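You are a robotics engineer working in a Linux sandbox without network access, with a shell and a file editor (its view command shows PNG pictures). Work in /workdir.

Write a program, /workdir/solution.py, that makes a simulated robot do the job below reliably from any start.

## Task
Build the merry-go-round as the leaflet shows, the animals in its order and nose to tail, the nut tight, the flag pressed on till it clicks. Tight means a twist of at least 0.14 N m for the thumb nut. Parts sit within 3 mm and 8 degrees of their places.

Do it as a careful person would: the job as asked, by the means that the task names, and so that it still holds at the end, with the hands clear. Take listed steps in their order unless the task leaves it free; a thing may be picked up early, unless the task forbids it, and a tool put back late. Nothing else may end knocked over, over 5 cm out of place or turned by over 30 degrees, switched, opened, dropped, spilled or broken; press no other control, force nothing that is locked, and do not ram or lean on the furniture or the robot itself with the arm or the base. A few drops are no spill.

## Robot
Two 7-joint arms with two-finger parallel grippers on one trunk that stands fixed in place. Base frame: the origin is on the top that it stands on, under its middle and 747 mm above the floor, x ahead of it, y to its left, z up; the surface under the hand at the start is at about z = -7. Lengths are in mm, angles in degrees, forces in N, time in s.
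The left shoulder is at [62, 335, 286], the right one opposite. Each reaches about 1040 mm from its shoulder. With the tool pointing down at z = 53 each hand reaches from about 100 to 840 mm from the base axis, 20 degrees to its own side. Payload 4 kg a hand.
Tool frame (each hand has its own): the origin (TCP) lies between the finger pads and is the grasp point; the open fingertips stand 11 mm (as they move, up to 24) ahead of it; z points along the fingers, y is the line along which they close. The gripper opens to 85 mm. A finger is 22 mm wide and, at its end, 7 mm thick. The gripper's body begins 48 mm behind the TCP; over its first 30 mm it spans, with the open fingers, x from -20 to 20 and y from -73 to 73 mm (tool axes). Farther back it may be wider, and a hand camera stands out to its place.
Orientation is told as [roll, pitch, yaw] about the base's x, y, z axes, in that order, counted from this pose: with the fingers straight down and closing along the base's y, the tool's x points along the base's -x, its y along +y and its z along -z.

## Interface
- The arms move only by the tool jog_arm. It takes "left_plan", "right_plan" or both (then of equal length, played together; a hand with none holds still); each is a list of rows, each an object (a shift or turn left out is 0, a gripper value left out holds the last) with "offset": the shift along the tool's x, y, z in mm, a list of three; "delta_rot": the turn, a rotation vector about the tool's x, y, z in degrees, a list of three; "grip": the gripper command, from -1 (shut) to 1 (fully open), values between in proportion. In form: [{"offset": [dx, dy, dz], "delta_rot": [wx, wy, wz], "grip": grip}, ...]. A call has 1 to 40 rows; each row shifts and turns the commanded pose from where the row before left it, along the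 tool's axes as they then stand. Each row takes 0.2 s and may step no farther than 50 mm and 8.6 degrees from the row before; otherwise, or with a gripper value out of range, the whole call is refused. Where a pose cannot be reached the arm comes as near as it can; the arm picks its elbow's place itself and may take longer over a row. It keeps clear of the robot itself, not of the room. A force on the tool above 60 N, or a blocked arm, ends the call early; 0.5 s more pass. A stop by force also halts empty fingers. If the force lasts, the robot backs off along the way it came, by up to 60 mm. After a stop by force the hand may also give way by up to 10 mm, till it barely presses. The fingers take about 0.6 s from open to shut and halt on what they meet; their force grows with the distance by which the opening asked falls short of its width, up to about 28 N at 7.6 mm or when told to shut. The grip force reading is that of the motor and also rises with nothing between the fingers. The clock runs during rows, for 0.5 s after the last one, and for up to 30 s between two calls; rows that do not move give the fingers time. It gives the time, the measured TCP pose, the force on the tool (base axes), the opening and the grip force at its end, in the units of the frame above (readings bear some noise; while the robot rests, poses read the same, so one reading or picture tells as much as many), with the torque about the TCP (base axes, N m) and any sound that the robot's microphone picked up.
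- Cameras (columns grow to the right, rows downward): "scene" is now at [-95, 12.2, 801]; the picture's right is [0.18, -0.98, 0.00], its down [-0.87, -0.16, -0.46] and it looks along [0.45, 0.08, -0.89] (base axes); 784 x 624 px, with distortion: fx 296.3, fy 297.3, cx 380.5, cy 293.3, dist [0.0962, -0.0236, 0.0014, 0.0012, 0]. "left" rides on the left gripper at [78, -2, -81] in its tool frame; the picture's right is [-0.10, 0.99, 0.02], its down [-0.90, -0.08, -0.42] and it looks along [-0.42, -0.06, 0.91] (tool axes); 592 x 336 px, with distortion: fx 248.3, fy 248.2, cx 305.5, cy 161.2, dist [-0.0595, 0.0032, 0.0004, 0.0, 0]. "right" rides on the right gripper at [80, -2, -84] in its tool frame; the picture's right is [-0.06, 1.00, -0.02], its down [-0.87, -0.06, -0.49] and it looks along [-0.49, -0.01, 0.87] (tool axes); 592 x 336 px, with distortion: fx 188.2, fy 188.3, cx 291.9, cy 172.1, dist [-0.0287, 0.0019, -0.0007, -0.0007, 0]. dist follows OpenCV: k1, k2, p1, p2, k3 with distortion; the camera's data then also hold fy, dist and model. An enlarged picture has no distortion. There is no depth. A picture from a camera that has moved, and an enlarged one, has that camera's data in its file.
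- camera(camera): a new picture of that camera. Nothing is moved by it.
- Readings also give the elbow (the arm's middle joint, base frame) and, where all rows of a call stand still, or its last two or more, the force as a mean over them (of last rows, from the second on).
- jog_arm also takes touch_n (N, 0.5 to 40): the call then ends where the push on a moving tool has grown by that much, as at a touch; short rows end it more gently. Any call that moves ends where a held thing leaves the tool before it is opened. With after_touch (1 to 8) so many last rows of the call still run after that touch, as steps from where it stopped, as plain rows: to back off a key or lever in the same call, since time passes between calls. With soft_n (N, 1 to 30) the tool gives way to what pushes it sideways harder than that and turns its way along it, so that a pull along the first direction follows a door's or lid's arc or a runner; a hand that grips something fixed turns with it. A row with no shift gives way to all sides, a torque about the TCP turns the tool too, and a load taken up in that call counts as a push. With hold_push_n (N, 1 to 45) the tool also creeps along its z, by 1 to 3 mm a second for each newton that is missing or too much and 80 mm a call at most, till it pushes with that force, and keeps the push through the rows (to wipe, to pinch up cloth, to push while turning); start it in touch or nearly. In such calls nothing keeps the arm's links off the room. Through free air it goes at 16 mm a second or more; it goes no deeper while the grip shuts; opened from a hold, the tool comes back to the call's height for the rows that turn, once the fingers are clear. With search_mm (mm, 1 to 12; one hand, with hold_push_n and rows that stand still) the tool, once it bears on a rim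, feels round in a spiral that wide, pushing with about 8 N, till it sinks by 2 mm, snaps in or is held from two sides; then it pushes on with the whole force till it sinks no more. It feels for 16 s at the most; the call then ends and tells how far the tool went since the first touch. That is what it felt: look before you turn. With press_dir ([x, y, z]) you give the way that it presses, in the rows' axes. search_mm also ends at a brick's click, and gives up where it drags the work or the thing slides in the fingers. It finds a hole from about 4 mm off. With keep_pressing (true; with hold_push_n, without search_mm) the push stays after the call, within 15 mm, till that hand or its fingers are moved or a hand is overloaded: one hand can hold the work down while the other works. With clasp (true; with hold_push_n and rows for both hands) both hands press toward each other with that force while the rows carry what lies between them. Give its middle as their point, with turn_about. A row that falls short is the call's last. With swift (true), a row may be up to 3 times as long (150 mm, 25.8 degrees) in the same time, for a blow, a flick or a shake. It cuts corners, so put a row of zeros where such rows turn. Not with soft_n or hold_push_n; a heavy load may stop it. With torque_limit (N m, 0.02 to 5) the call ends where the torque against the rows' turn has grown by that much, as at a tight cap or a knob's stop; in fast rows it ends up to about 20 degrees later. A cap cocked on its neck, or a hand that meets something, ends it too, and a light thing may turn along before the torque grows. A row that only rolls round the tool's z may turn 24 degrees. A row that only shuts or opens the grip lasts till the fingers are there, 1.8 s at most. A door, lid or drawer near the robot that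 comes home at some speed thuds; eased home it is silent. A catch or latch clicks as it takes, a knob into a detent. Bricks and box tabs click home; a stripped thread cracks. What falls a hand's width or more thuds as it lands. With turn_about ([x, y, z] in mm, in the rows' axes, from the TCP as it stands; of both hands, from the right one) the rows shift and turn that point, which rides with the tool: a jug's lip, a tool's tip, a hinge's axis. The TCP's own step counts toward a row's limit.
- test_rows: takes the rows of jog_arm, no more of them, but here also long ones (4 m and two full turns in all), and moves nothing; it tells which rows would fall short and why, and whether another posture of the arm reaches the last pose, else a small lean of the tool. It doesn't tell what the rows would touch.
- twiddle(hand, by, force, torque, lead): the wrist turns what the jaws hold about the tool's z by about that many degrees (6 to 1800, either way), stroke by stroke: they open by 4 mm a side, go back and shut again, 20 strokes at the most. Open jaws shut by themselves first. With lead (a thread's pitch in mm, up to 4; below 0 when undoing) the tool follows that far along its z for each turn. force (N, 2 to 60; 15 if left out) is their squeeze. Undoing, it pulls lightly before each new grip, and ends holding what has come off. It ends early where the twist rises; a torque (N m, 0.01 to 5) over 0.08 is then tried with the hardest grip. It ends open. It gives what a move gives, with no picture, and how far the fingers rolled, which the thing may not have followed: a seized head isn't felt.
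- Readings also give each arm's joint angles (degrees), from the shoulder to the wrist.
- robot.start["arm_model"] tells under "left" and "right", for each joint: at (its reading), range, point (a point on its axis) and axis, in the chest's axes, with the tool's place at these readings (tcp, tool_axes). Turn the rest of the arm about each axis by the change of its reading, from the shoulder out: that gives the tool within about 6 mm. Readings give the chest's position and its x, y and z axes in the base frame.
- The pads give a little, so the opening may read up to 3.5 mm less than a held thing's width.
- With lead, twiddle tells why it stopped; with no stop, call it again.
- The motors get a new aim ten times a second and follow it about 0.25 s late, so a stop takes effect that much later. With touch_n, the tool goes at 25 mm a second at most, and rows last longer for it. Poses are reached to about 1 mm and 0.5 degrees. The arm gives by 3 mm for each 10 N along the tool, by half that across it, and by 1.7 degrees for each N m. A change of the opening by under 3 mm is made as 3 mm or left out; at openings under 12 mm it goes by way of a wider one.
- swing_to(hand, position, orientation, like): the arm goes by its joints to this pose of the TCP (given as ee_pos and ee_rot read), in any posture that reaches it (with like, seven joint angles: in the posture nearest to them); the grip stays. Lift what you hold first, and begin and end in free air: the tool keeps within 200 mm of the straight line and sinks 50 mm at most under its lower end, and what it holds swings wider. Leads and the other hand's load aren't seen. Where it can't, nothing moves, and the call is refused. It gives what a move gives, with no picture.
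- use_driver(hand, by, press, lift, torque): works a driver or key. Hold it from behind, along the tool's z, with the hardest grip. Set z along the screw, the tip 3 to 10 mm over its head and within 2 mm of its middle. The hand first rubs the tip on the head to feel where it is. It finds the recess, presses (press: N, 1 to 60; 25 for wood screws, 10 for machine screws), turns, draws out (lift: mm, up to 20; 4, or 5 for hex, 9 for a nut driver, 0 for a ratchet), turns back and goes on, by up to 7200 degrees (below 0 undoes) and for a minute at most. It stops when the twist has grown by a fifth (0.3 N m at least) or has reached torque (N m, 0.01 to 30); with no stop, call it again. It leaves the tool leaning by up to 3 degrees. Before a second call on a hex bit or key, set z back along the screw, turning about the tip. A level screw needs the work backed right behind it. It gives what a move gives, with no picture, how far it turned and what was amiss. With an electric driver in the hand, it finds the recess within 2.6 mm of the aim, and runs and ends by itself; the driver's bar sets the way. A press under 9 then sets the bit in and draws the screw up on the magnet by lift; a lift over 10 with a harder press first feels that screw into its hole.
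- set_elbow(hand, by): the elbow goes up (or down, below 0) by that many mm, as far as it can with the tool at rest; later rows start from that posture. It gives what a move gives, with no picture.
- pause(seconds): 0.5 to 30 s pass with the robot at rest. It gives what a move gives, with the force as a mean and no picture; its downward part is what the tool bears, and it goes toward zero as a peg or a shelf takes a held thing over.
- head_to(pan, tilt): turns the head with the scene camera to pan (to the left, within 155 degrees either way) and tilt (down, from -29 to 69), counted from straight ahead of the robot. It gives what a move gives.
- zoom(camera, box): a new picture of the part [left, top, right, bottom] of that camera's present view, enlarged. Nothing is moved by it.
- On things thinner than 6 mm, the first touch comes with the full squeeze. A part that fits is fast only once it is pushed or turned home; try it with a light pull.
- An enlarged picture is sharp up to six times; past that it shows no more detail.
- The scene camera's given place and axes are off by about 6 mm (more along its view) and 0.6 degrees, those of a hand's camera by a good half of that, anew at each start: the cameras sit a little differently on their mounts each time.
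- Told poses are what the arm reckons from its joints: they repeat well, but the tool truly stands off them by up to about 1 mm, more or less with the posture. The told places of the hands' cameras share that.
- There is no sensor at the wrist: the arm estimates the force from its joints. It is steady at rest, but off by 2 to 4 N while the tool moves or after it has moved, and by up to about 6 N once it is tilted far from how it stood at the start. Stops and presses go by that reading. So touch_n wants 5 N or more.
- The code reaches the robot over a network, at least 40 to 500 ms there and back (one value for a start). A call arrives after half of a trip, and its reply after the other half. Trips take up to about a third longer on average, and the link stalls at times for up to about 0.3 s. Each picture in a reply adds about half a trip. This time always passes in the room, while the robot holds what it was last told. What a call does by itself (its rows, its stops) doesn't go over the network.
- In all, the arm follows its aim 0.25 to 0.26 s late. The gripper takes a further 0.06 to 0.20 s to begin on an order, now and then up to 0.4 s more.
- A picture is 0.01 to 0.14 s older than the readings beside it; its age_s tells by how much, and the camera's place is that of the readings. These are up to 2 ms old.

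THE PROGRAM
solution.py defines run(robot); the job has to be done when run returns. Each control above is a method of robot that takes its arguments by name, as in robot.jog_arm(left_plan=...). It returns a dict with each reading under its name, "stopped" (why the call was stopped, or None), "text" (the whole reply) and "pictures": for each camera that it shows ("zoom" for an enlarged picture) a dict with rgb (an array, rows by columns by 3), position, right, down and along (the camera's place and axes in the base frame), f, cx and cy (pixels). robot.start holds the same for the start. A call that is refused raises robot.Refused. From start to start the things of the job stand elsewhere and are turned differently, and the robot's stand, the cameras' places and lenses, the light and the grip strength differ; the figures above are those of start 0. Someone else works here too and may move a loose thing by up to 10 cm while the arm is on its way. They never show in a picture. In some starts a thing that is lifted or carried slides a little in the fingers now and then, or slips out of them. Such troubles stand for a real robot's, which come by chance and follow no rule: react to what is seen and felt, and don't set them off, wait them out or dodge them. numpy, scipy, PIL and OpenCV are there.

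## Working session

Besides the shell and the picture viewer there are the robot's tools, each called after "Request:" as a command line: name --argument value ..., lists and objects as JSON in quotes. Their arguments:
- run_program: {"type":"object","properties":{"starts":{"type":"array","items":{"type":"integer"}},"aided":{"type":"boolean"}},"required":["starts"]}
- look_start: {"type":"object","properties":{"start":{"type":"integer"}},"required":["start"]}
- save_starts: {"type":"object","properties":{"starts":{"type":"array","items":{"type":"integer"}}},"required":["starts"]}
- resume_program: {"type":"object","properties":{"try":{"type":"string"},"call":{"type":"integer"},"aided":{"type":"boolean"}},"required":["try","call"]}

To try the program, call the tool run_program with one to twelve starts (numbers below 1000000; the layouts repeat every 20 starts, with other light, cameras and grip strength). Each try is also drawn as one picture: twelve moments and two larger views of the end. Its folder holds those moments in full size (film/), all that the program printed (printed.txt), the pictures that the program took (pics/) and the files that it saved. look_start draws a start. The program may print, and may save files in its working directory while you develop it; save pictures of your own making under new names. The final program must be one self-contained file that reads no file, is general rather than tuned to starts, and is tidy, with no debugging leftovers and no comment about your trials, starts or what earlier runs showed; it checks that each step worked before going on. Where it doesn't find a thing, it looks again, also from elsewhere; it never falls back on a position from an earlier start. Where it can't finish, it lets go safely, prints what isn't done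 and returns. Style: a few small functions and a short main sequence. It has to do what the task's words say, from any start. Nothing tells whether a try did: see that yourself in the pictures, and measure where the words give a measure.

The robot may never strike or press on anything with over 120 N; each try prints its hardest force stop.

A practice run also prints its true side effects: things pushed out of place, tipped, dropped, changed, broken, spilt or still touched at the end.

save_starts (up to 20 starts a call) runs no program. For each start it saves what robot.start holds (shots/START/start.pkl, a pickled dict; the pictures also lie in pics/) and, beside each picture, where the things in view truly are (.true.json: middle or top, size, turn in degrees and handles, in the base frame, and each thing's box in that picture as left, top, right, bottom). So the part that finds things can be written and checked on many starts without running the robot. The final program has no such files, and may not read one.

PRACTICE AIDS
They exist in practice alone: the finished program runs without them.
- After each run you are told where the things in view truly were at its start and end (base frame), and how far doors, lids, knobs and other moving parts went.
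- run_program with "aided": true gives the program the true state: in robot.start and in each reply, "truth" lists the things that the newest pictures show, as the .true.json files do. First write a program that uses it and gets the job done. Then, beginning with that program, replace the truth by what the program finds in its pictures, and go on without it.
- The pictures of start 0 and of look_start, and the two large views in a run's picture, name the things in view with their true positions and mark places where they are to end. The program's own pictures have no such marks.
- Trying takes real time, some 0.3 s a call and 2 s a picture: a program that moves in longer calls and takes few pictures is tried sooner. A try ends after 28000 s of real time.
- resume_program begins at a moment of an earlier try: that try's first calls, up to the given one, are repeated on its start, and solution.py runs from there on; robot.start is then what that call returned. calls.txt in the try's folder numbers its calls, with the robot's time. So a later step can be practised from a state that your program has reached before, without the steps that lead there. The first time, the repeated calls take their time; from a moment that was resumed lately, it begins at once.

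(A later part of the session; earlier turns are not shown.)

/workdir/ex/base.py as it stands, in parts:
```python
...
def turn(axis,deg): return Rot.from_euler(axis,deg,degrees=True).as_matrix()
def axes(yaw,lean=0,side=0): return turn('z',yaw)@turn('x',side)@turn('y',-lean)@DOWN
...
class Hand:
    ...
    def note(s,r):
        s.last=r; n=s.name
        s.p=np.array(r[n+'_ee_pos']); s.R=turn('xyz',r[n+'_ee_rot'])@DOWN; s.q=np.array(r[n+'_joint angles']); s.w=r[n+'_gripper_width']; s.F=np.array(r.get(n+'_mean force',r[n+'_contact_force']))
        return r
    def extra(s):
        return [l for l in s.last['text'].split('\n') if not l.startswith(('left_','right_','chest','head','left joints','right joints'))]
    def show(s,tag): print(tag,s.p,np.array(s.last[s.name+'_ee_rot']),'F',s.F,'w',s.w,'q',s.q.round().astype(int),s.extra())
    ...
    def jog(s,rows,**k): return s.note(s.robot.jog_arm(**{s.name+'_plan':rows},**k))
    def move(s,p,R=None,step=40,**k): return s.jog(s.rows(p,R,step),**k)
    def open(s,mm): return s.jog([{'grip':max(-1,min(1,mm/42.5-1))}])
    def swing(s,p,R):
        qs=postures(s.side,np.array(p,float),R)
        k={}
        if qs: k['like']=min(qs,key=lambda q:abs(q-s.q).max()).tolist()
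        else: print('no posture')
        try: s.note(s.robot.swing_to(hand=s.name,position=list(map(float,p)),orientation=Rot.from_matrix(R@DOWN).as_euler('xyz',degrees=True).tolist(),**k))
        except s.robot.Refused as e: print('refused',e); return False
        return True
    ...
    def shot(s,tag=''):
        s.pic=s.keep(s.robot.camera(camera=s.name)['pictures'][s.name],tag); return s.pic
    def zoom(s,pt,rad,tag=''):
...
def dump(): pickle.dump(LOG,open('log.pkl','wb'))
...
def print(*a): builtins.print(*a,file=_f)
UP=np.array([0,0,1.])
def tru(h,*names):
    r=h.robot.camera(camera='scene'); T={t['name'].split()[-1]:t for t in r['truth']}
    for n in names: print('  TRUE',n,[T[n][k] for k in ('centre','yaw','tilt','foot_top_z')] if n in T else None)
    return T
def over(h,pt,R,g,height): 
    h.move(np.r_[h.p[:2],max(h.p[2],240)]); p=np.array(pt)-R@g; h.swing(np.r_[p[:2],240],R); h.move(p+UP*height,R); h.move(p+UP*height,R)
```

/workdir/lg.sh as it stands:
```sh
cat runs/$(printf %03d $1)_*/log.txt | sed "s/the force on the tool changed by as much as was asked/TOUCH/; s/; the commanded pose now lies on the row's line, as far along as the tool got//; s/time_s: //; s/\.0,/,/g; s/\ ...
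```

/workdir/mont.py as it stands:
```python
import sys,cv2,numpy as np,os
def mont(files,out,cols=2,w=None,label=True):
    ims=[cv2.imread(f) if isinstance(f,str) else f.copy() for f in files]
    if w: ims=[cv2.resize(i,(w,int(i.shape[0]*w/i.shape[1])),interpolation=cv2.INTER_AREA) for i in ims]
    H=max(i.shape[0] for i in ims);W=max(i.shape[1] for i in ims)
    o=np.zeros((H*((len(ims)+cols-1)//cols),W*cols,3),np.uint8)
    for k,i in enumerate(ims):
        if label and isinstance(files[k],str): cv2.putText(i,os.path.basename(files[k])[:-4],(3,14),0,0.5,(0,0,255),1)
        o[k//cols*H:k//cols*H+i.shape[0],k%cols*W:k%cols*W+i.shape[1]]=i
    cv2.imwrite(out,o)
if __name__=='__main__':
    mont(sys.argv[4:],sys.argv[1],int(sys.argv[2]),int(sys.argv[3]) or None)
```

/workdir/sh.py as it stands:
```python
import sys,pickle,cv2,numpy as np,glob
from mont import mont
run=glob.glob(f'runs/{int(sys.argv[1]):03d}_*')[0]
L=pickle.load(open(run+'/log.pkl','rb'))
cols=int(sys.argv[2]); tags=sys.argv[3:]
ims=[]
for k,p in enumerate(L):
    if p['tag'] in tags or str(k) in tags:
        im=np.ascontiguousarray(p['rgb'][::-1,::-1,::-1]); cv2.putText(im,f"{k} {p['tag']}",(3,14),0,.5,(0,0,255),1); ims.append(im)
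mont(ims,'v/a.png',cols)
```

```bash
cd /workdir; sh lg.sh 8
```

```text
on [270.3 -7. 186.3] [ 0. -35.8 -134.9] F [ 0.9 -1.8 -2.1] w 0.0 q [ 30 26 -2 111 -40 60 -51] ['106.8']
on [270.5 -6.7 183.2] [ -0.1 -36. -134.9] F [ 0.1 0.5 10.3] w 0.0 q [ 30 26 -2 111 -40 60 -50] ['107.8']
on [270.7 -6.6 183.2] [ 0. -36.2 -135.2] F [ 0.9 -0.8 -1.5] w 0.0 q [ 30 26 -2 111 -40 60 -50] ['109.2', "stopped in row 3 (left hand): TOUCH"]
on [270.7 -6.6 183.2] [ 0.1 -36.3 -134.9] F [ 2. -1.2 -1.1] w 0.0 q [ 30 26 -2 111 -41 60 -50] ['110.6', "stopped in row 4 (left hand): TOUCH"]
on [270.8 -6.5 183.2] [ 0. -36.2 -135. ] F [ 1.4 -0.5 -0.8] w 0.0 q [ 30 26 -2 111 -40 60 -50] ['112.0', "stopped in row 3 (left hand): TOUCH"]
on [270.7 -6.6 183.2] [ 0.1 -36.2 -135. ] F [ 1.1 -1.8 -0.4] w 0.0 q [ 29 26 -2 111 -41 59 -50] ['113.4', "stopped in row 3 (left hand): TOUCH"]
on [270.9 -6.5 183.2] [ 0. -36. -135.] F [ 0.3 -1.2 -0.7] w 0.0 q [ 30 26 -2 111 -40 59 -50] ['114.8', "stopped in row 3 (left hand): TOUCH"]
on [270.9 -6.4 183.2] [ 0. -36. -135.] F [ 0.6 -0.7 -0.7] w 0.0 q [ 30 26 -2 111 -40 60 -50] ['116.1', "stopped in row 3 (left hand): TOUCH"]
 TRUE deck [[262, 180, 18], -75, 0, [4, 32]]
 TRUE base [[266, -11, 77], -76, 0, [-4, 158]]
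down [270.8 -6.3 183.2] [ 0. -36. -135.] F [ 0.5 -1. -0.8] w 0.0 q [ 30 26 -2 111 -40 59 -50] ['117.7', "stopped in row 3 (left hand): TOUCH"]
 TRUE deck [[262, 180, 18], -75, 0, [4, 32]]
 TRUE base [[266, -11, 77], -76, 0, [-4, 158]]
grip [ 382.8 -230.9 53.5] [ 0. -30. -172.] F [ 0.3 0.6 -1.9] w 10.1 q [14 46 0 97 -3 66 -4] ['137.7']
lift [ 382.7 -230.8 69.4] [ 0. -29.9 -172. ] F [ 0.3 2.2 -2.3] w 10.1 q [14 45 0 97 -3 68 -4] ['140.0']
lift [ 383.1 -231.1 130.3] [ 0. -30. -172.] F [ 0.9 1.6 -2.7] w 10.1 q [14 39 0 95 -3 76 -5] ['141.2']
 TRUE deck [[262, 180, 18], -75, 0, [4, 32]]
refused it found no way there; nothing moved
above [334. -17. 157.6] [ -3.1 -26.7 -119. ] F [17.5 -7.9 10.7] w 10.1 q [ 43 44 -13 78 8 86 3] ['151.9', 'right hand out of reach, approached as far as the arm can: row 1 (row 1: the arm would meet the other arm; short by 12.0 mm and 8.0 degrees)']
 TRUE horse [[330, -21, 136], 59, 4, [104, 169]]
 TRUE deck [[262, 180, 18], -75, 0, [4, 32]]
in [334. -17. 157.6] [ -3.2 -26.7 -119. ] F [17.6 -7.8 10.5] w 10.1 q [ 43 44 -13 78 8 86 3] ['156.8']
nominal [313. 7.6 79.7]
search [343.8 -24.8 162.1] [ -2.9 -28.1 -115.3] F [13. -2.8 9.2] w 10.1 q [ 43 44 -13 76 11 89 7] ['158.6', 'the right tool went since the first touch: [9.9, -7.9, 4.6]']
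 TRUE horse [[432, -73, 1], 6, 90, [-4, 6]]
 TRUE deck [[262, 180, 18], -75, 0, [4, 32]]
 TRUE base [[266, -11, 77], -76, 0, [-4, 158]]
grip [ 374.4 -161.2 55. ] [ -0.4 -30.2 -169.8] F [-0.2 1.1 -2.2] w 10.1 q [22 48 0 94 -7 68 -8] ['172.3', 'stops so far: 1']
lift [ 373.9 -161.6 70.1] [ -0.4 -30.1 -169.8] F [-0.2 -0.5 -1.9] w 10.1 q [22 46 -1 94 -6 70 -9] ['174.6', 'stops so far: 1']
lift [ 373.8 -161.3 130.3] [ -0.2 -30.1 -170. ] F [ 1.4 -0.6 -2.4] w 10.1 q [ 22 40 -1 92 -6 78 -10] ['175.7', 'stops so far: 1']
 TRUE deck [[262, 180, 18], -75, 0, [4, 32]]
above [258. 40.3 99.2] [ -0.9 -28.5 -164.3] F [-6.2 -2.7 5.9] w 10.1 q [ 49 45 -1 87 -17 72 -26] ['186.8', 'stops so far: 2']
 TRUE elephant [[249, 38, 68], -165, 1, [40, 96]]
 TRUE deck [[262, 180, 18], -75, 0, [4, 32]]
in [258.4 41.7 94.8] [ -1.7 -27.7 -164. ] F [-0.4 -0.8 -2.1] w 10.1 q [ 49 45 -1 88 -17 70 -25] ['189.8', 'stops so far: 2', "stopped in row 8 (right hand): TOUCH (hand on the other arm)"]
nominal [259.4 39.5 81.2]
search [246.5 38.3 73.6] [ -3.1 -29.7 -164.4] F [1.5 0.1 2.1] w 10.1 q [ 48 47 -2 91 -19 67 -24] ['194.4', 'the right tool went since the first touch: [-9.6, -3, -17.4]', 'stops so far: 2', 'stopped in row 5 (right hand): it sank and bears again, or is held from two sides; the commanded pose is now the measured one']
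 TRUE elephant [[240, 39, 44], -166, 0, [16, 73]]
 TRUE deck [[262, 180, 18], -75, 0, [4, 32]]
 TRUE base [[266, -11, 77], -76, 0, [-4, 158]]
grip [ 402.2 -370.7 53.9] [ -0.4 -30.3 -174.8] F [-1.1 -0.1 -2.2] w 10.1 q [-3 47 0 96 4 67 6] ['208.9', 'stops so far: 2']
lift [ 402.1 -370.5 69.7] [ -0.4 -30.3 -174.8] F [-0.8 0.9 -2.1] w 10.1 q [-3 46 0 95 4 69 6] ['211.4', 'stops so far: 2']
lift [ 401.9 -371. 130.7] [ -0.4 -30.2 -174.8] F [-0.3 0.5 -2.4] w 10.1 q [-3 39 0 93 4 77 7] ['212.5', 'stops so far: 2']
 TRUE deck [[262, 180, 18], -75, 0, [4, 32]]
above [216.4 -18.7 95. ] [ 0. -29.8 -74.9] F [-0.8 1. -0.5] w 10.1 q [ 75 41 -2 100 16 67 19] ['226.3', 'stops so far: 2']
 TRUE parrot [[218, -24, 72], -75, 1, [42, 102]]
 TRUE deck [[262, 180, 18], -75, 0, [4, 32]]
in [216.4 -18.5 76.2] [ 0. -29.9 -74.8] F [ 0.3 0.5 -1.8] w 10.1 q [ 75 43 -2 100 17 65 18] ['231.2', 'stops so far: 2']
nominal [216.3 -18.8 80.1]
 TRUE parrot [[221, -20, 46], -73, 0, [16, 76]]
 TRUE deck [[262, 180, 18], -75, 0, [4, 32]]
 TRUE base [[266, -11, 77], -76, 0, [-4, 158]]
grip [ 392.8 -300.4 54.5] [ 0.2 -29.9 -172.4] F [-0.1 1.3 -2.4] w 10.1 q [ 6 46 0 98 1 66 1] ['247.1', 'stops so far: 2']
lift [ 393. -300.1 70.5] [ 0.2 -29.9 -172.4] F [-0.7 0.2 -1.8] w 10.1 q [ 6 44 0 98 1 68 1] ['249.4', 'stops so far: 2']
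lift [ 392.7 -300.7 131.1] [ 0.2 -29.9 -172.4] F [ 0.5 -0.3 -2. ] w 10.1 q [ 6 38 0 95 1 76 1] ['250.6', 'stops so far: 2']
 TRUE deck [[262, 180, 18], -75, 0, [4, 32]]
above [284.7 -57. 95.3] [ 0.3 -30. -164.9] F [ 0.3 1.3 -2.1] w 0.0 q [ 39 42 -2 97 -12 69 -18] ['263.1', 'stops so far: 2']
 TRUE fish [[163, -267, 1], 115, 90, [-4, 6]]
 TRUE deck [[262, 180, 18], -75, 0, [4, 32]]
in [285.2 -56.5 77. ] [ 0.3 -30. -164.9] F [ 0.3 1.7 -1.9] w 0.0 q [ 39 44 -2 97 -12 67 -18] ['268.0', 'stops so far: 2']
nominal [285.2 -57.4 80.7]
 TRUE fish [[163, -267, 1], 115, 90, [-4, 6]]
 TRUE deck [[262, 180, 18], -75, 0, [4, 32]]
 TRUE base [[266, -11, 77], -76, 0, [-4, 158]]
```

```bash
cd /workdir; python3 sh.py 8 3 horse elephant parrot fish 6 8; head -c 600 runs/008*/calls.txt | tail -c 100; sed -n 50,70p runs/008*/calls.txt | tr '\n' ';'; echo; sed -n 50,70p runs/007*/calls.txt | tr '\n' ';'; ls runs/008*/film
```

```text
 57.7 s swing_to
31 58.9 s jog_arm
32 59.9 s jog_arm
33 60.0 s zoom
34 60.4 s zoom
35 61.7 s jog_arm50 89.2 s jog_arm;51 90.5 s jog_arm;52 90.7 s camera;53 91.0 s camera;54 91.3 s camera;55 91.5 s zoom;56 93.1 s jog_arm;57 93.3 s camera;58 94.9 s jog_arm;59 95.1 s camera;60 96.9 s jog_arm;61 97.1 s camera;62 97.4 s zoom;63 98.8 s jog_arm;64 99.0 s camera;65 100.6 s jog_arm;66 102.9 s swing_to;67 103.8 s jog_arm;68 104.7 s jog_arm;69 104.8 s camera;70 105.2 s camera;
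50 89.2 s jog_arm;51 90.5 s jog_arm;52 90.7 s camera;53 91.0 s camera;54 91.3 s camera;55 91.5 s zoom;56 93.1 s jog_arm;57 93.3 s camera;58 94.9 s jog_arm;59 95.1 s camera;60 96.9 s jog_arm;61 97.1 s camera;62 97.4 s zoom;63 98.6 s jog_arm;64 98.8 s camera;65 100.4 s jog_arm;66 102.7 s swing_to;67 103.6 s jog_arm;68 104.5 s jog_arm;69 104.7 s zoom;70 104.9 s camera;00_89s.png
01_107s.png
02_116s.png
03_136s.png
04_147s.png
05_161s.png
06_180s.png
07_197s.png
08_219s.png
09_234s.png
10_258s.png
11_272s.png
```

View /workdir/v/a.png

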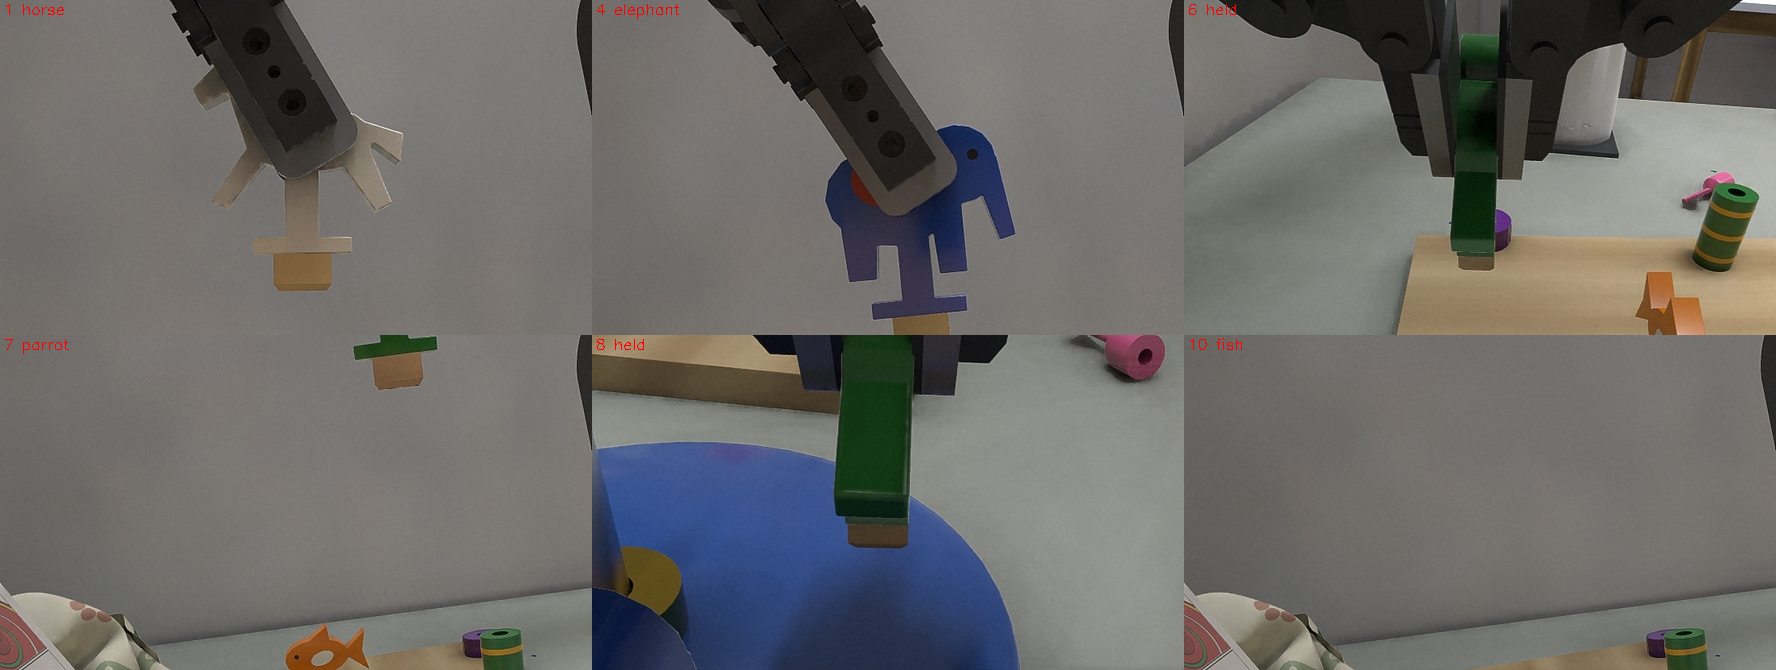

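```bash
cd /workdir && cat > ex/e5.py <<'E'
def run(robot):
    L,R=Hand(robot,'left'),Hand(robot,'right')
    L.swing([350,330,280],axes(-135)); R.swing([380,-250,280],axes(180)); L.shot(); R.shot()
    def T(h,n,fresh=False):
        r=robot.camera(camera='scene') if fresh else h.last
        return {t['name'].split()[-1]:t for t in r['truth']}.get(n)
    for k,(h,n,lean,fast) in enumerate([(R,'column',0,0),(L,'deck',0,1),(R,'column',30,1),(L,'deck',36,0),(L,'deck',36,1),(R,'fish',30,1),(L,'roof',0,1),(R,'horse',30,0)]*2):
        t=T(h,n,True)
        if t is None or t['tilt']>10: print(n,'skip');continue
        yaw=-135 if h is L else 170
        if n in('fish','horse'): yaw=t['yaw'] if abs(t['yaw'])>90 else t['yaw']+180
        A=axes(yaw,lean); g=np.array([3 if lean else 0,0,13. if lean else 15.]); pt=np.r_[t['centre'][:2],t['centre'][2]+t['size'][2]/2-dict(column=12,deck=4 if lean else 7,roof=2,fish=17,horse=19)[n]]
        h.open(45); p=pt-A@g; h.move(np.r_[p[:2],180],A); h.move(p+UP*40,A); t2=T(h,n)
        if t2 and np.linalg.norm(np.subtract(t2['centre'],t['centre']))>3: print('MOVED',n,t['centre'],t2['centre'],h.last['time_s']); h.move(np.r_[p[:2],180],A); continue
        h.move(p,A,step=10); h.open(0); out=[]
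        for d,st in (([0,0,15],3),([0,0,60],25 if fast else 5),([0,0,150],40 if fast else 10),([0,-100*h.side,150],40 if fast else 10),([0,0,150],40 if fast else 10),([0,0,15],20),([0,0,.5],3)):
            h.move(p+d,A,step=st); t=T(h,n)
            out.append(f"{np.round(A.T@(t['centre']-h.p)).astype(int)}{t['tilt']}" if t else '?')
            if h.w<5: h.note(robot.pause(seconds=1)); t=T(h,n,True); out.append(f"LOST {h.last['time_s']} {h.p-p} {t and (t['centre']-pt,t['tilt'])}"); break
        print(n,lean,fast,*out)
        h.open(45); h.move(np.r_[h.p[:2],180])
E
cat ex/base.py ex/e5.py > solution.py
```

```text
(no output)
```

Request:
run_program --starts '[10,8,16,18]' --aided true

```text
start 10: the program ran to its end; ended at 331 s after 212 calls; force stops 0; side effects: none; picture: runs/009_start10/film.png
truly, at the start (base frame, mm): merry-go-round base middle [266.0, -11.0, 77.0], turned -76.0 degrees; round deck middle [261.0, 181.0, 18.0], turned -75.0 degrees; cone roof middle [233.0, 393.0, 20.0], turned 57.0 degrees; wooden horse middle [375.0, -233.0, 32.0], turned 8.0 degrees; wooden elephant middle [363.0, -163.0, 29.0], turned -170.0 degrees; wooden parrot middle [395.0, -372.0, 31.0], turned -175.0 degrees; wooden fish middle [385.0, -302.0, 31.0], turned 8.0 degrees; brass collar middle [243.0, -333.0, 1.0], turned 113.0 degrees; wooden column middle [286.0, -251.0, 32.0], turned 99.0 degrees; thumb nut middle [283.0, -382.0, 17.0], turned -27.0 degrees; wooden flag middle [188.0, -222.0, 8.0], turned 29.0 degrees; leaflet middle [554.0, -13.0, 129.0], turned -87.0 degrees; printed napkin middle [589.0, -418.0, 29.0], its own corners [[625.0, -393.0, 4.0], [608.0, -490.0, 10.0], [508.0, -371.0, 41.0], [581.0, -334.0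, -4.0]], 18% lying open; plywood rack middle [340.0, -273.0, 3.0], turned -82.0 degrees; yellow t-shirt middle [547.0, 389.0, 32.0], its own corners (two of the hem, then the upper outer ends) [[626.0, 397.0, 2.0], [554.0, 386.0, 1.0], [494.0, 486.0, 1.0], [604.0, 315.0, 1.0]], the middle of its top edge [462.0, 409.0, 5.0], 20% lying open; plastic tub middle [549.0, 399.0, 40.0], turned -88.0 degrees
truly, at the end (base frame, mm): merry-go-round base middle [266.0, -11.0, 77.0], turned -76.0 degrees; round deck middle [264.0, 177.0, 18.0], turned -71.0 degrees; cone roof middle [233.0, 393.0, 20.0], turned 57.0 degrees; wooden horse middle [376.0, -232.0, 32.0], turned 8.0 degrees; wooden elephant middle [363.0, -163.0, 29.0], turned -169.0 degrees; wooden parrot middle [396.0, -372.0, 31.0], turned -175.0 degrees; wooden fish middle [386.0, -302.0, 31.0], turned 8.0 degrees; brass collar middle [243.0, -333.0, 1.0], turned 113.0 degrees; wooden column middle [349.0, -200.0, 20.0], turned 128.0 degrees; thumb nut middle [284.0, -382.0, 17.0], turned -27.0 degrees; wooden flag middle [188.0, -222.0, 8.0], turned 29.0 degrees; plywood rack middle [341.0, -273.0, 3.0], turned -82.0 degrees; plywood board middle [304.0, 272.0, 0.0], turned -89.0 degrees; leaflet middle [554.0, -13.0, 129.0], turned -87.0 degrees; printed napkin middle [589.0, -418.0, 29.0], its own corners [[625.0, -393.0, 4.0], [608.0, -490.0, 10.0], [508.0, -371.0, 41.0], [581.0, -334.0, -4.0]], 18% lying open; yellow t-shirt middle [547.0, 389.0, 32.0], its own corners (two of the hem, then the upper outer ends) [[626.0, 397.0, 2.0], [554.0, 386.0, 1.0], [494.0, 486.0, 1.0], [604.0, 315.0, 1.0]], the middle of its top edge [462.0, 409.0, 5.0], 20% lying open

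start 8: the program ran to its end; ended at 382 s after 234 calls; force stops 0; side effects: none; picture: runs/009_start8/film.png
truly, at the start (base frame, mm): merry-go-round base middle [267.0, -17.0, 82.0], turned -83.0 degrees; round deck middle [311.0, 179.0, 21.0], turned 75.0 degrees; cone roof middle [298.0, 363.0, 23.0], turned -161.0 degrees; wooden horse middle [404.0, -201.0, 36.0], turned -168.0 degrees; wooden elephant middle [436.0, -343.0, 32.0], turned 12.0 degrees; wooden parrot middle [388.0, -130.0, 34.0], turned 12.0 degrees; wooden fish middle [419.0, -272.0, 34.0], turned -168.0 degrees; brass collar middle [393.0, -446.0, 3.0], turned 106.0 degrees; wooden column middle [314.0, -210.0, 36.0], turned 160.0 degrees; thumb nut middle [310.0, -431.0, 5.0], turned 108.0 degrees; wooden flag middle [221.0, -190.0, 5.0], turned -133.0 degrees; leaflet middle [546.0, 35.0, 131.0], turned -83.0 degrees; printed napkin middle [621.0, -376.0, 31.0], its own corners [[655.0, -348.0, 6.0], [645.0, -447.0, 12.0], [536.0, -336.0, 43.0], [606.0, -293.0, -2.0]], 18% lying open; plywood rack middle [371.0, -245.0, 5.0], turned -78.0 degrees
truly, at the end (base frame, mm): merry-go-round base middle [267.0, -17.0, 82.0], turned -83.0 degrees; round deck middle [312.0, 179.0, 21.0], turned 76.0 degrees; cone roof middle [298.0, 363.0, 23.0], turned -161.0 degrees; wooden horse middle [404.0, -201.0, 36.0], turned -168.0 degrees; wooden elephant middle [436.0, -342.0, 32.0], turned 12.0 degrees; wooden parrot middle [388.0, -130.0, 34.0], turned 12.0 degrees; wooden fish middle [420.0, -272.0, 34.0], turned -168.0 degrees; brass collar middle [393.0, -446.0, 3.0], turned 106.0 degrees; wooden column middle [355.0, -172.0, 36.0], turned 148.0 degrees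; thumb nut middle [310.0, -431.0, 5.0], turned 108.0 degrees; wooden flag middle [221.0, -190.0, 5.0], turned -133.0 degrees; plywood rack middle [371.0, -245.0, 5.0], turned -78.0 degrees; plywood board middle [291.0, 267.0, 2.0], turned -80.0 degrees; yellow t-shirt middle [517.0, 428.0, 32.0], its own corners (two of the hem, then the upper outer ends) [[595.0, 442.0, 4.0], [525.0, 426.0, 4.0], [457.0, 519.0, 4.0], [581.0, 359.0, 4.0]], the middle of its top edge [431.0, 441.0, 8.0], 21% lying open; plastic tub middle [519.0, 438.0, 46.0], turned -83.0 degrees; leaflet middle [550.0, 35.0, 131.0], turned -82.0 degrees

start 16: the program ran to its end; ended at 418 s after 234 calls; force stops 0; side effects: none; picture: runs/009_start16/film.png
truly, at the start (base frame, mm): merry-go-round base middle [311.0, 65.0, 69.0], turned -103.0 degrees; round deck middle [344.0, 232.0, 12.0], turned 96.0 degrees; cone roof middle [362.0, 424.0, 14.0], turned -126.0 degrees; wooden horse middle [387.0, -178.0, 25.0], turned 4.0 degrees; wooden elephant middle [380.0, -110.0, 22.0], turned -176.0 degrees; wooden parrot middle [391.0, -245.0, 24.0], turned -176.0 degrees; wooden fish middle [396.0, -313.0, 24.0], turned -176.0 degrees; brass collar middle [228.0, -170.0, -5.0], turned -101.0 degrees; wooden column middle [312.0, -159.0, 25.0], turned -40.0 degrees; thumb nut middle [319.0, -409.0, -3.0], turned -15.0 degrees; wooden flag middle [279.0, -367.0, -3.0], turned 58.0 degrees; printed napkin middle [588.0, -359.0, 23.0], its own corners [[626.0, -336.0, -2.0], [602.0, -432.0, 4.0], [510.0, -307.0, 35.0], [585.0, -274.0, -9.0]], 18% lying open; leaflet middle [565.0, 70.0, 123.0], turned -96.0 degrees; plywood rack middle [350.0, -214.0, -3.0], turned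 -86.0 degrees; plywood board middle [353.0, 327.0, -6.0], turned -96.0 degrees
truly, at the end (base frame, mm): merry-go-round base middle [311.0, 65.0, 69.0], turned -103.0 degrees; round deck middle [339.0, 258.0, 12.0], turned 94.0 degrees; cone roof middle [364.0, 423.0, 14.0], turned -126.0 degrees; wooden horse middle [386.0, -175.0, 25.0], turned 4.0 degrees; wooden elephant middle [380.0, -109.0, 22.0], turned -176.0 degrees; wooden parrot middle [391.0, -244.0, 24.0], turned -176.0 degrees; wooden fish middle [396.0, -312.0, 24.0], turned -176.0 degrees; brass collar middle [228.0, -170.0, -5.0], turned -101.0 degrees; wooden column middle [311.0, -158.0, 25.0], turned -32.0 degrees; thumb nut middle [319.0, -409.0, -3.0], turned -15.0 degrees; wooden flag middle [279.0, -367.0, -3.0], turned 58.0 degrees; plywood rack middle [350.0, -212.0, -3.0], turned -86.0 degrees; plywood board middle [353.0, 327.0, -6.0], turned -96.0 degrees; yellow t-shirt middle [597.0, 449.0, 26.0], its own corners (two of the hem, then the upper outer ends) [[676.0, 452.0, -4.0], [604.0, 446.0, -4.0], [550.0, 549.0, -5.0], [650.0, 371.0, -5.0]], the middle of its top edge [514.0, 474.0, -1.0], 20% lying open; plastic tub middle [601.0, 459.0, 33.0], turned -91.0 degrees; printed napkin middle [588.0, -359.0, 23.0], its own corners [[626.0, -336.0, -2.0], [602.0, -432.0, 4.0], [510.0, -307.0, 35.0], [585.0, -274.0, -9.0]], 18% lying open

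start 18: the program ran to its end; ended at 398 s after 244 calls; force stops 0; side effects: none; picture: runs/009_start18/film.png
truly, at the start (base frame, mm): merry-go-round base middle [270.0, 47.0, 69.0], turned -91.0 degrees; round deck middle [382.0, 241.0, 13.0], turned -92.0 degrees; cone roof middle [350.0, 405.0, 15.0], turned -13.0 degrees; wooden horse middle [338.0, -231.0, 26.0], turned 3.0 degrees; wooden elephant middle [323.0, -96.0, 23.0], turned -175.0 degrees; wooden parrot middle [344.0, -299.0, 25.0], turned -175.0 degrees; wooden fish middle [331.0, -164.0, 25.0], turned -175.0 degrees; brass collar middle [232.0, -176.0, 10.0], turned -71.0 degrees; wooden column middle [264.0, -165.0, 26.0], turned -76.0 degrees; thumb nut middle [121.0, -139.0, -3.0], turned 12.0 degrees; wooden flag middle [396.0, -391.0, -2.0], turned 44.0 degrees; printed napkin middle [540.0, -394.0, 24.0], its own corners [[579.0, -375.0, -1.0], [546.0, -468.0, 5.0], [466.0, -335.0, 36.0], [545.0, -309.0, -9.0]], 18% lying open; leaflet middle [572.0, 10.0, 124.0], turned -98.0 degrees; plywood rack middle [296.0, -201.0, -2.0], turned -85.0 degrees; plywood board middle [374.0, 324.0, -5.0], turned -88.0 degrees; yellow t-shirt middle [625.0, 410.0, 27.0], its own corners (two of the hem, then the upper outer ends) [[704.0, 405.0, -3.0], [632.0, 405.0, -3.0], [588.0, 513.0, -3.0], [670.0, 327.0, -3.0]], the middle of its top edge [544.0, 443.0, 0.0], 20% lying open
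truly, at the end (base frame, mm): merry-go-round base middle [270.0, 47.0, 69.0], turned -91.0 degrees; round deck middle [381.0, 240.0, 13.0], turned -90.0 degrees; cone roof middle [350.0, 405.0, 15.0], turned -13.0 degrees; wooden horse middle [338.0, -231.0, 26.0], turned 3.0 degrees; wooden elephant middle [322.0, -96.0, 23.0], turned -175.0 degrees; wooden parrot middle [344.0, -299.0, 25.0], turned -175.0 degrees; wooden fish middle [331.0, -164.0, 25.0], turned -175.0 degrees; brass collar middle [232.0, -176.0, 10.0], turned -70.0 degrees; wooden column middle [265.0, -164.0, 26.0], turned -78.0 degrees; thumb nut middle [121.0, -139.0, -3.0], turned 12.0 degrees; wooden flag middle [396.0, -391.0, -2.0], turned 44.0 degrees; plywood rack middle [295.0, -201.0, -2.0], turned -85.0 degrees; plywood board middle [374.0, 324.0, -5.0], turned -88.0 degrees; printed napkin middle [540.0, -394.0, 24.0], its own corners [[579.0, -375.0, -1.0], [546.0, -468.0, 5.0], [466.0, -335.0, 36.0], [545.0, -309.0, -9.0]], 18% lying open; yellow t-shirt middle [625.0, 410.0, 27.0], its own corners (two of the hem, then the upper outer ends) [[704.0, 405.0, -3.0], [632.0, 405.0, -3.0], [588.0, 513.0, -3.0], [670.0, 327.0, -3.0]], the middle of its top edge [544.0, 443.0, 0.0], 20% lying open; plastic tub middle [629.0, 419.0, 40.0], turned -97.0 degrees
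```

```bash
cd /workdir; for s in 10 8 16 18; do echo == $s; sed 's/  */ /g; s/\[ /[/g' runs/009_start$s/log.txt | python3 -c "
import sys,re,numpy as np
for l in sys.stdin:
    m=re.findall(r'\[(-?\d+) (-?\d+) (-?\d+)\](\d+)',l)
    if m and 'LOST' not in l and np.ptp(np.array(m,int),axis=0).max()<=1: print(' '.join(l.split()[:3]),'ok',end='; ')
    else: print('\n'+l.strip())
"; done
```

```text
== 10
column 0 0 ok; deck 0 1 ok; 
column 30 1 [9 0 21]0 [9 -1 21]0 [8 0 21]0 [8 0 21]0 [8 1 22]1 [9 0 21]0 [9 0 21]0

deck 36 0 [9 1 21]0 [9 1 22]0 [8 0 22]0 [8 0 21]0 [9 1 21]0 [8 1 20]0 [9 1 21]0

deck 36 1 [7 1 21]0 [8 0 21]0 [8 1 21]1 [8 0 20]0 [8 0 21]0 [9 0 21]0 [8 0 21]0
fish 30 1 ok; 
roof 0 1 [-2 -1 98]0 LOST 168.1 [1.9 0.6 69. ] (array([0., 0., -14.]), 0)
horse 30 0 ok; 
MOVED column [287.0, -252.0, 32.0] [315.0, -229.0, 33.0] 200.9

deck 0 1 [-1 1 22]0 [-1 0 21]0 [0 0 22]0 [0 0 22]0 [-1 0 23]0 [0 1 23]0 [0 0 23]0

column skip
deck 36 0 ok; deck 36 1 ok; fish 30 1 ok; 
roof 0 1 [-3 -2 92]0 LOST 302.8 [3.7 1.3 62.6] (array([0., 0., -14.]), 0)
horse 30 0 ok; == 8

MOVED column [314.0, -210.0, 36.0] [328.0, -196.0, 36.0] 22.8
deck 0 1 ok; column 30 1 ok; deck 36 0 ok; deck 36 1 ok; fish 30 1 ok; roof 0 1 ok; horse 30 0 ok; column 0 0 ok; deck 0 1 ok; column 30 1 ok; deck 36 0 ok; deck 36 1 ok; fish 30 1 ok; roof 0 1 ok; horse 30 0 ok; == 16
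column 0 0 ok; deck 0 1 ok; column 30 1 ok; deck 36 0 ok; deck 36 1 ok; fish 30 1 ok; roof 0 1 ok; horse 30 0 ok; column 0 0 ok; deck 0 1 ok; column 30 1 ok; deck 36 0 ok; 
MOVED deck [347.0, 229.0, 12.0] [341.0, 250.0, 12.0] 339.0
fish 30 1 ok; roof 0 1 ok; horse 30 0 ok; == 18
column 0 0 ok; deck 0 1 ok; 
column 30 1 [8 1 22]0 [7 0 22]1 [7 -1 22]0 [7 0 22]0 [7 0 21]0 [8 0 22]0 [7 0 21]0
deck 36 0 ok; deck 36 1 ok; fish 30 1 ok; 
roof 0 1 [0 -1 29]0 [1 -1 28]0 [0 0 28]0 [0 -1 30]0 [0 0 29]0 [-1 0 29]0 [0 0 28]0
horse 30 0 ok; 
column 0 0 [0 0 25]0 [0 1 24]0 [0 0 25]1 [0 0 25]0 [0 -1 25]0 [0 1 25]0 [0 1 25]0

deck 0 1 [0 -1 21]1 [-1 0 21]1 [0 -1 21]0 [0 0 21]0 [0 -1 22]0 [0 0 21]1 [0 -1 20]0

column 30 1 [8 0 22]0 [7 -1 22]0 [8 0 22]0 [8 0 22]0 [8 -1 21]0 [8 0 22]0 [9 0 21]0
deck 36 0 ok; deck 36 1 ok; fish 30 1 ok; roof 0 1 ok; horse 30 0 ok; 
```

```bash
cd /workdir; tail -28 runs/008*/calls.txt | tr '\n' ';'; python3 mont.py v/a.png 3 560 runs/008*/film/{09,10,11}*; python3 sh.py 8 1 9; cp v/a.png v/b.png;  python3 mont.py v/a.png 3 560 v/b.png runs/008*/film/{10,11}*
```

```text
169 235.2 s jog_arm;170 236.7 s jog_arm;171 237.6 s jog_arm;172 241.6 s swing_to;173 243.2 s jog_arm;174 244.1 s jog_arm;175 245.8 s jog_arm;176 247.1 s jog_arm;177 249.4 s jog_arm;178 250.6 s jog_arm;179 250.8 s zoom;180 252.2 s jog_arm;181 254.0 s swing_to;182 256.2 s jog_arm;183 257.9 s jog_arm;184 258.1 s zoom;185 258.3 s camera;186 259.3 s jog_arm;187 260.7 s swing_to;188 262.2 s jog_arm;189 263.1 s jog_arm;190 263.3 s zoom;191 263.6 s camera;192 268.0 s jog_arm;193 269.3 s jog_arm;194 270.4 s jog_arm;195 270.6 s camera;196 272.1 s jog_arm;
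```

View /workdir/v/a.png

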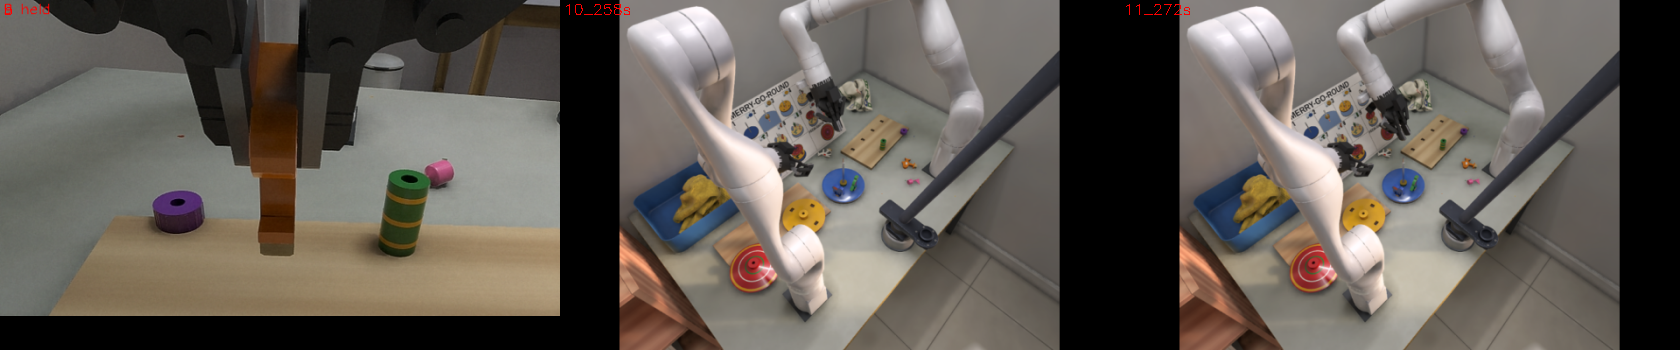

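```bash
cd /workdir && cat > ex/e6.py <<'E'
def run(robot):
  try:
    L,R=Hand(robot,'left'),Hand(robot,'right')
    T={t['name'].split()[-1]:t for t in robot.start['truth']}
    B=np.array([266.3,-11,-4]); L.swing([350,330,280],axes(-135))
    def ring(h,n,yaw,lean,g,depth,yaw2,down):
        t=T[n]; A=axes(yaw,lean); g=np.array(g,float); pt=np.r_[t['centre'][:2],t['foot_top_z'][1]-depth]
        h.open(38); over(h,pt,A,g,50); h.zoom(np.array(t['centre']),t['size'][0]*.5+15,n); h.move(pt-A@g,A,step=10); h.open(0); g=h.R.T@(np.r_[pt[:2],t['foot_top_z'][0]]-h.p); h.move(h.p+UP*50,step=10)
        A=axes(yaw2,lean); over(h,B+UP*162,A,g,5); h.show(n); assert h.w>5; p0=h.p.copy()
        for d in down:
            h.move(p0-UP*d,A,step=4,touch_n=12); print('  ',d,h.p-p0,h.F,h.extra())
        if n=='nut': tru(h,n)
        h.open(42); h.move(h.p-A[:,2]*50); tru(h,n,'base'); h.move(np.r_[h.p[:2],240]); h.move([350,300*h.side,240])
    ring(R,'collar',150,36,(7,0,20),4,135,(147,))
    T['deck']['centre'][1]=181.4
    ring(L,'deck',-135,36,(3,0,13),4,-135,(22,30,40,70,138))
    for k,n in enumerate(('horse','elephant')):
      t=tru(R)[n]; u=turn('z',t['yaw'])[:,0]; o=np.r_[t['centre'][:2],10.]+u*[0,-3,.4,.8][k]
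      yaw=t['yaw'] if abs(t['yaw'])>90 else t['yaw']+180
      lean=[30,20][k]
      A=axes(yaw,lean); g=np.array([0,0,14.]); pt=o+UP*34-turn('z',yaw)[:,0]*6*k
      R.open(30); over(R,pt,A,g,50); R.move(pt-A@g,A,step=10); R.open(0); g=R.R.T@(o-R.p)
      R.move(R.p+UP*16,step=2)
      D=tru(R,'deck')['deck']; a=D['yaw']+[0,90,180,270][k]+90
      slot=np.r_[B[:2],36.2]+turn('z',a)[:,0]*50.2
      A=axes(a+90+yaw-t['yaw'],lean)
      over(R,slot,A,g,14); R.show('above'); tru(R,n,'deck')
      R.move(R.p-UP*18,step=1,touch_n=7); R.show('in'); print('nominal',slot-A@g)
      if R.p[2]>(slot-A@g)[2]+3:
        R.jog([{}]*5,hold_push_n=8,search_mm=3); R.show('search')
      R.open(20); R.move(R.p-A[:,2]*50); tru(R,n,'deck','base'); R.move(R.p+UP*100)
    T.update(tru(R))
    ring(R,'column',170,30,(3,0,13),10,135,(30,50,110))
    ring(L,'roof',-160,30,(3,0,16),3,-135,(30,66))
    ring(R,'nut',180,15,(3,0,20),7,135,(30,))
    print('NUT ON',R.last['time_s'])
    t=tru(R,'nut')['nut']; A=axes(180); g=np.array([0,0,20.]); pt=np.r_[B[:2],t['centre'][2]]
    over(R,pt,A,g,40); R.zoom(pt,30,'nut'); R.move(pt-A@g,A,step=10)
    for k in range(3):
        R.note(robot.twiddle(hand='right',by=720,force=15,torque=.2,lead=1.5)); R.show('tw'); tru(R,'nut','base','roof','deck'); R.zoom(pt,30,'nut')
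  finally: dump()
E
cat ex/base.py ex/e6.py > solution.py
```

```text
(no output)
```

Request:
run_program --starts '[10]' --aided true

```text
start 10: the program ran to its end; ended at 422 s after 161 calls; force stops 0; side effects: the hand isn't clear of mgr nut; picture: runs/010_start10/film.png
truly, at the start (base frame, mm): merry-go-round base middle [266.0, -11.0, 77.0], turned -76.0 degrees; round deck middle [261.0, 181.0, 18.0], turned -75.0 degrees; cone roof middle [233.0, 393.0, 20.0], turned 57.0 degrees; wooden horse middle [375.0, -233.0, 32.0], turned 8.0 degrees; wooden elephant middle [363.0, -163.0, 29.0], turned -170.0 degrees; wooden parrot middle [395.0, -372.0, 31.0], turned -175.0 degrees; wooden fish middle [385.0, -302.0, 31.0], turned 8.0 degrees; brass collar middle [243.0, -333.0, 1.0], turned 113.0 degrees; wooden column middle [286.0, -251.0, 32.0], turned 99.0 degrees; thumb nut middle [283.0, -382.0, 17.0], turned -27.0 degrees; wooden flag middle [188.0, -222.0, 8.0], turned 29.0 degrees; leaflet middle [554.0, -13.0, 129.0], turned -87.0 degrees; printed napkin middle [589.0, -418.0, 29.0], its own corners [[625.0, -393.0, 4.0], [608.0, -490.0, 10.0], [508.0, -371.0, 41.0], [581.0, -334.0, -4.0]], 18% lying open; plywood rack middle [340.0, -273.0, 3.0], turned -82.0 degrees; yellow t-shirt middle [547.0, 389.0, 32.0], its own corners (two of the hem, then the upper outer ends) [[626.0, 397.0, 2.0], [554.0, 386.0, 1.0], [494.0, 486.0, 1.0], [604.0, 315.0, 1.0]], the middle of its top edge [462.0, 409.0, 5.0], 20% lying open; plastic tub middle [549.0, 399.0, 40.0], turned -88.0 degrees
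truly, at the end (base frame, mm): merry-go-round base middle [266.0, -11.0, 77.0], turned -76.0 degrees; round deck middle [266.0, -11.0, 40.0], turned -73.0 degrees; cone roof middle [267.0, -11.0, 115.0], turned 82.0 degrees; wooden horse middle [314.0, 3.0, 58.0], turned 107.0 degrees; wooden elephant middle [249.0, 35.0, 55.0], turned -163.0 degrees; wooden parrot middle [395.0, -372.0, 31.0], turned -175.0 degrees; wooden fish middle [385.0, -302.0, 31.0], turned 8.0 degrees; thumb nut middle [266.0, -11.0, 138.0], turned -53.0 degrees; wooden flag middle [188.0, -222.0, 8.0], turned 29.0 degrees; plywood board middle [304.0, 272.0, 0.0], turned -89.0 degrees; leaflet middle [554.0, -13.0, 129.0], turned -87.0 degrees; yellow t-shirt middle [547.0, 389.0, 32.0], its own corners (two of the hem, then the upper outer ends) [[626.0, 397.0, 2.0], [554.0, 386.0, 1.0], [494.0, 486.0, 1.0], [604.0, 315.0, 1.0]], the middle of its top edge [462.0, 409.0, 5.0], 20% lying open; plywood rack middle [340.0, -273.0, 3.0], turned -82.0 degrees; plastic tub middle [549.0, 399.0, 40.0], turned -88.0 degrees
```

```bash
cd /workdir; sh lg.sh 10
```

```text
collar [271.2 -14.9 189.4] [ 0.3 -36. 134.9] F [ 0.1 1.4 -0.5] w 26.0 q [ 28 24 -1 112 -39 62 -49] ['34.6']
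 147 [ -0.3 0.5 -31.8] [-0.8 0.7 0.8] ['37.4', "stopped in row 11 (right hand): TOUCH"]
 TRUE collar [[266, -11, 21], 86, 0, [16, 26]]
 TRUE base [[266, -11, 77], -76, 0, [-4, 158]]
deck [269.4 -6.6 199.9] [ 0. -35.7 -135.2] F [ 0.2 -1.1 -2.4] w 30.0 q [ 30 24 -2 110 -39 62 -53] ['60.9']
 22 [ -0.2 -0.4 -21.9] [ 1.2 -3.7 -2.1] ['62.8']
 30 [ 0.7 -0.1 -29.8] [ 1. -3.8 -1.6] ['64.1']
 40 [ -0.2 -0.3 -40.2] [ 0.4 -3.7 -1. ] ['65.4']
 70 [ 0. 0. -70.3] [ 1.3 -2.5 -2.4] ['67.7']
 138 [ -0.2 0. -137.2] [ 0.8 -2.7 -2.4] ['71.7']
 TRUE deck [[266, -11, 40], -75, 0, [26, 54]]
 TRUE base [[266, -11, 77], -76, 0, [-4, 158]]
 TRUE deck [[266, -11, 40], -75, 0, [26, 54]]
above [312.5 8.9 96.4] [ 0.1 -30. -75.1] F [ 0.5 -0.2 -1.1] w 10.1 q [65 46 -2 87 20 73 28] ['98.0']
 TRUE horse [[314, 2, 69], 105, 1, [37, 100]]
 TRUE deck [[266, -11, 40], -75, 0, [26, 54]]
in [312.6 9.2 85.4] [ 0.1 -30. -75.1] F [ 0.1 -0.6 -0.2] w 10.1 q [65 47 -2 87 21 71 27] ['102.1', "stopped in row 15 (right hand): TOUCH"]
nominal [313. 9.3 82.9]
 TRUE horse [[314, 3, 58], 105, 0, [27, 90]]
 TRUE deck [[266, -11, 40], -74, 0, [26, 54]]
 TRUE base [[266, -11, 77], -76, 0, [-4, 158]]
 TRUE deck [[266, -11, 40], -74, 0, [26, 54]]
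above [262.7 40.3 97.1] [ 0.2 -20.3 -163.8] F [ 0.1 0.1 -1.8] w 10.1 q [ 51 41 -2 92 -12 64 -30] ['126.3']
 TRUE elephant [[249, 36, 69], -163, 1, [41, 98]]
 TRUE deck [[266, -11, 40], -74, 0, [26, 54]]
in [262.6 40.4 81.8] [ 0.2 -20.2 -163.9] F [0.4 0.1 0.6] w 10.1 q [ 51 42 -2 93 -12 61 -30] ['130.9']
nominal [262.9 41. 83.5]
 TRUE elephant [[249, 36, 55], -164, 0, [27, 84]]
 TRUE deck [[266, -11, 40], -73, 0, [26, 54]]
 TRUE base [[266, -11, 77], -76, 0, [-4, 158]]
column [269.3 -13.1 210. ] [ 0.1 -29.8 134.7] F [-0.8 1.6 -1.1] w 20.4 q [ 31 20 -3 111 -33 60 -59] ['154.0']
 30 [ 1. -0.1 -8. ] [-0.1 1.8 -1.8] ['155.7', "stopped in row 5 (right hand): TOUCH"]
 50 [ 0.8 0.2 -8. ] [-1.2 0.4 -1. ] ['157.0', "stopped in row 3 (right hand): TOUCH"]
 110 [ 0.8 0. -8. ] [-1.2 1.2 -1.3] ['158.3', "stopped in row 3 (right hand): TOUCH"]
 TRUE column [[267, -11, 77], 95, 0, [54, 99]]
 TRUE base [[266, -11, 77], -76, 0, [-4, 158]]
roof [269.9 -7.8 207.7] [ -0.3 -29.9 -134.9] F [-0.1 -2.4 -1.4] w 30.0 q [ 34 21 -2 109 -34 60 -61] ['183.6']
 30 [ 0.1 0.5 -29.9] [ 0.6 -1.8 -1.7] ['185.9']
 66 [ 0.4 0.4 -31.6] [ 0.8 -1.7 0.9] ['187.2', "stopped in row 3 (left hand): TOUCH"]
 TRUE roof [[267, -11, 115], 82, 0, [99, 131]]
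 TRUE base [[266, -11, 77], -76, 0, [-4, 158]]
nut [267.1 -12.3 189.6] [ 0. -14.8 135. ] F [-1.1 2.9 -2. ] w 28.0 q [ 42 18 -3 111 -18 52 -79] ['215.3']
 30 [ 1.1 0.1 -24.5] [-2.1 2.4 0.2] ['217.9', "stopped in row 8 (right hand): TOUCH"]
 TRUE nut [[266, -11, 146], -70, 0, [139, 152]]
 TRUE nut [[266, -11, 146], -70, 0, [139, 152]]
 TRUE base [[266, -11, 77], -76, 0, [-4, 158]]
NUT ON 224.0
 TRUE nut [[266, -11, 146], -70, 0, [139, 152]]
tw [266.3 -11. 163. ] [ -0.6 0. 179.9] F [-1.1 1.5 -1. ] w 41.2 q [ 67 20 13 112 -6 48 -50] ['293.3', 'fingers rolled: 720.0', 'strokes: 6']
 TRUE nut [[266, -11, 143], -74, 0, [137, 150]]
 TRUE base [[266, -11, 77], -76, 0, [-4, 158]]
 TRUE roof [[267, -11, 115], 82, 0, [99, 131]]
 TRUE deck [[266, -12, 40], -73, 0, [26, 54]]
tw [266.2 -11.3 162. ] [ -1.5 -0.3 -179.9] F [ 0. 1. -1.7] w 41.2 q [ 66 20 12 113 -7 47 -49] ['354.0', 'fingers rolled: 720.0', 'strokes: 6']
 TRUE nut [[266, -11, 141], -75, 0, [134, 147]]
 TRUE base [[266, -11, 77], -76, 0, [-4, 158]]
 TRUE roof [[267, -11, 115], 82, 0, [99, 131]]
 TRUE deck [[266, -12, 40], -73, 0, [26, 54]]
tw [266.6 -11.4 159.8] [ -1.9 0.2 -156.4] F [-0.9 1.8 -0.9] w 41.2 q [ 61 20 7 113 -5 46 -27] ['421.6', 'fingers rolled: 692.0', 'strokes: 7', 'stopped: the twist at the wrist rose to the torque asked for']
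 TRUE nut [[266, -11, 138], -53, 0, [132, 145]]
 TRUE base [[266, -11, 77], -76, 0, [-4, 158]]
 TRUE roof [[267, -11, 115], 82, 0, [99, 131]]
 TRUE deck [[266, -11, 40], -73, 0, [26, 54]]
```

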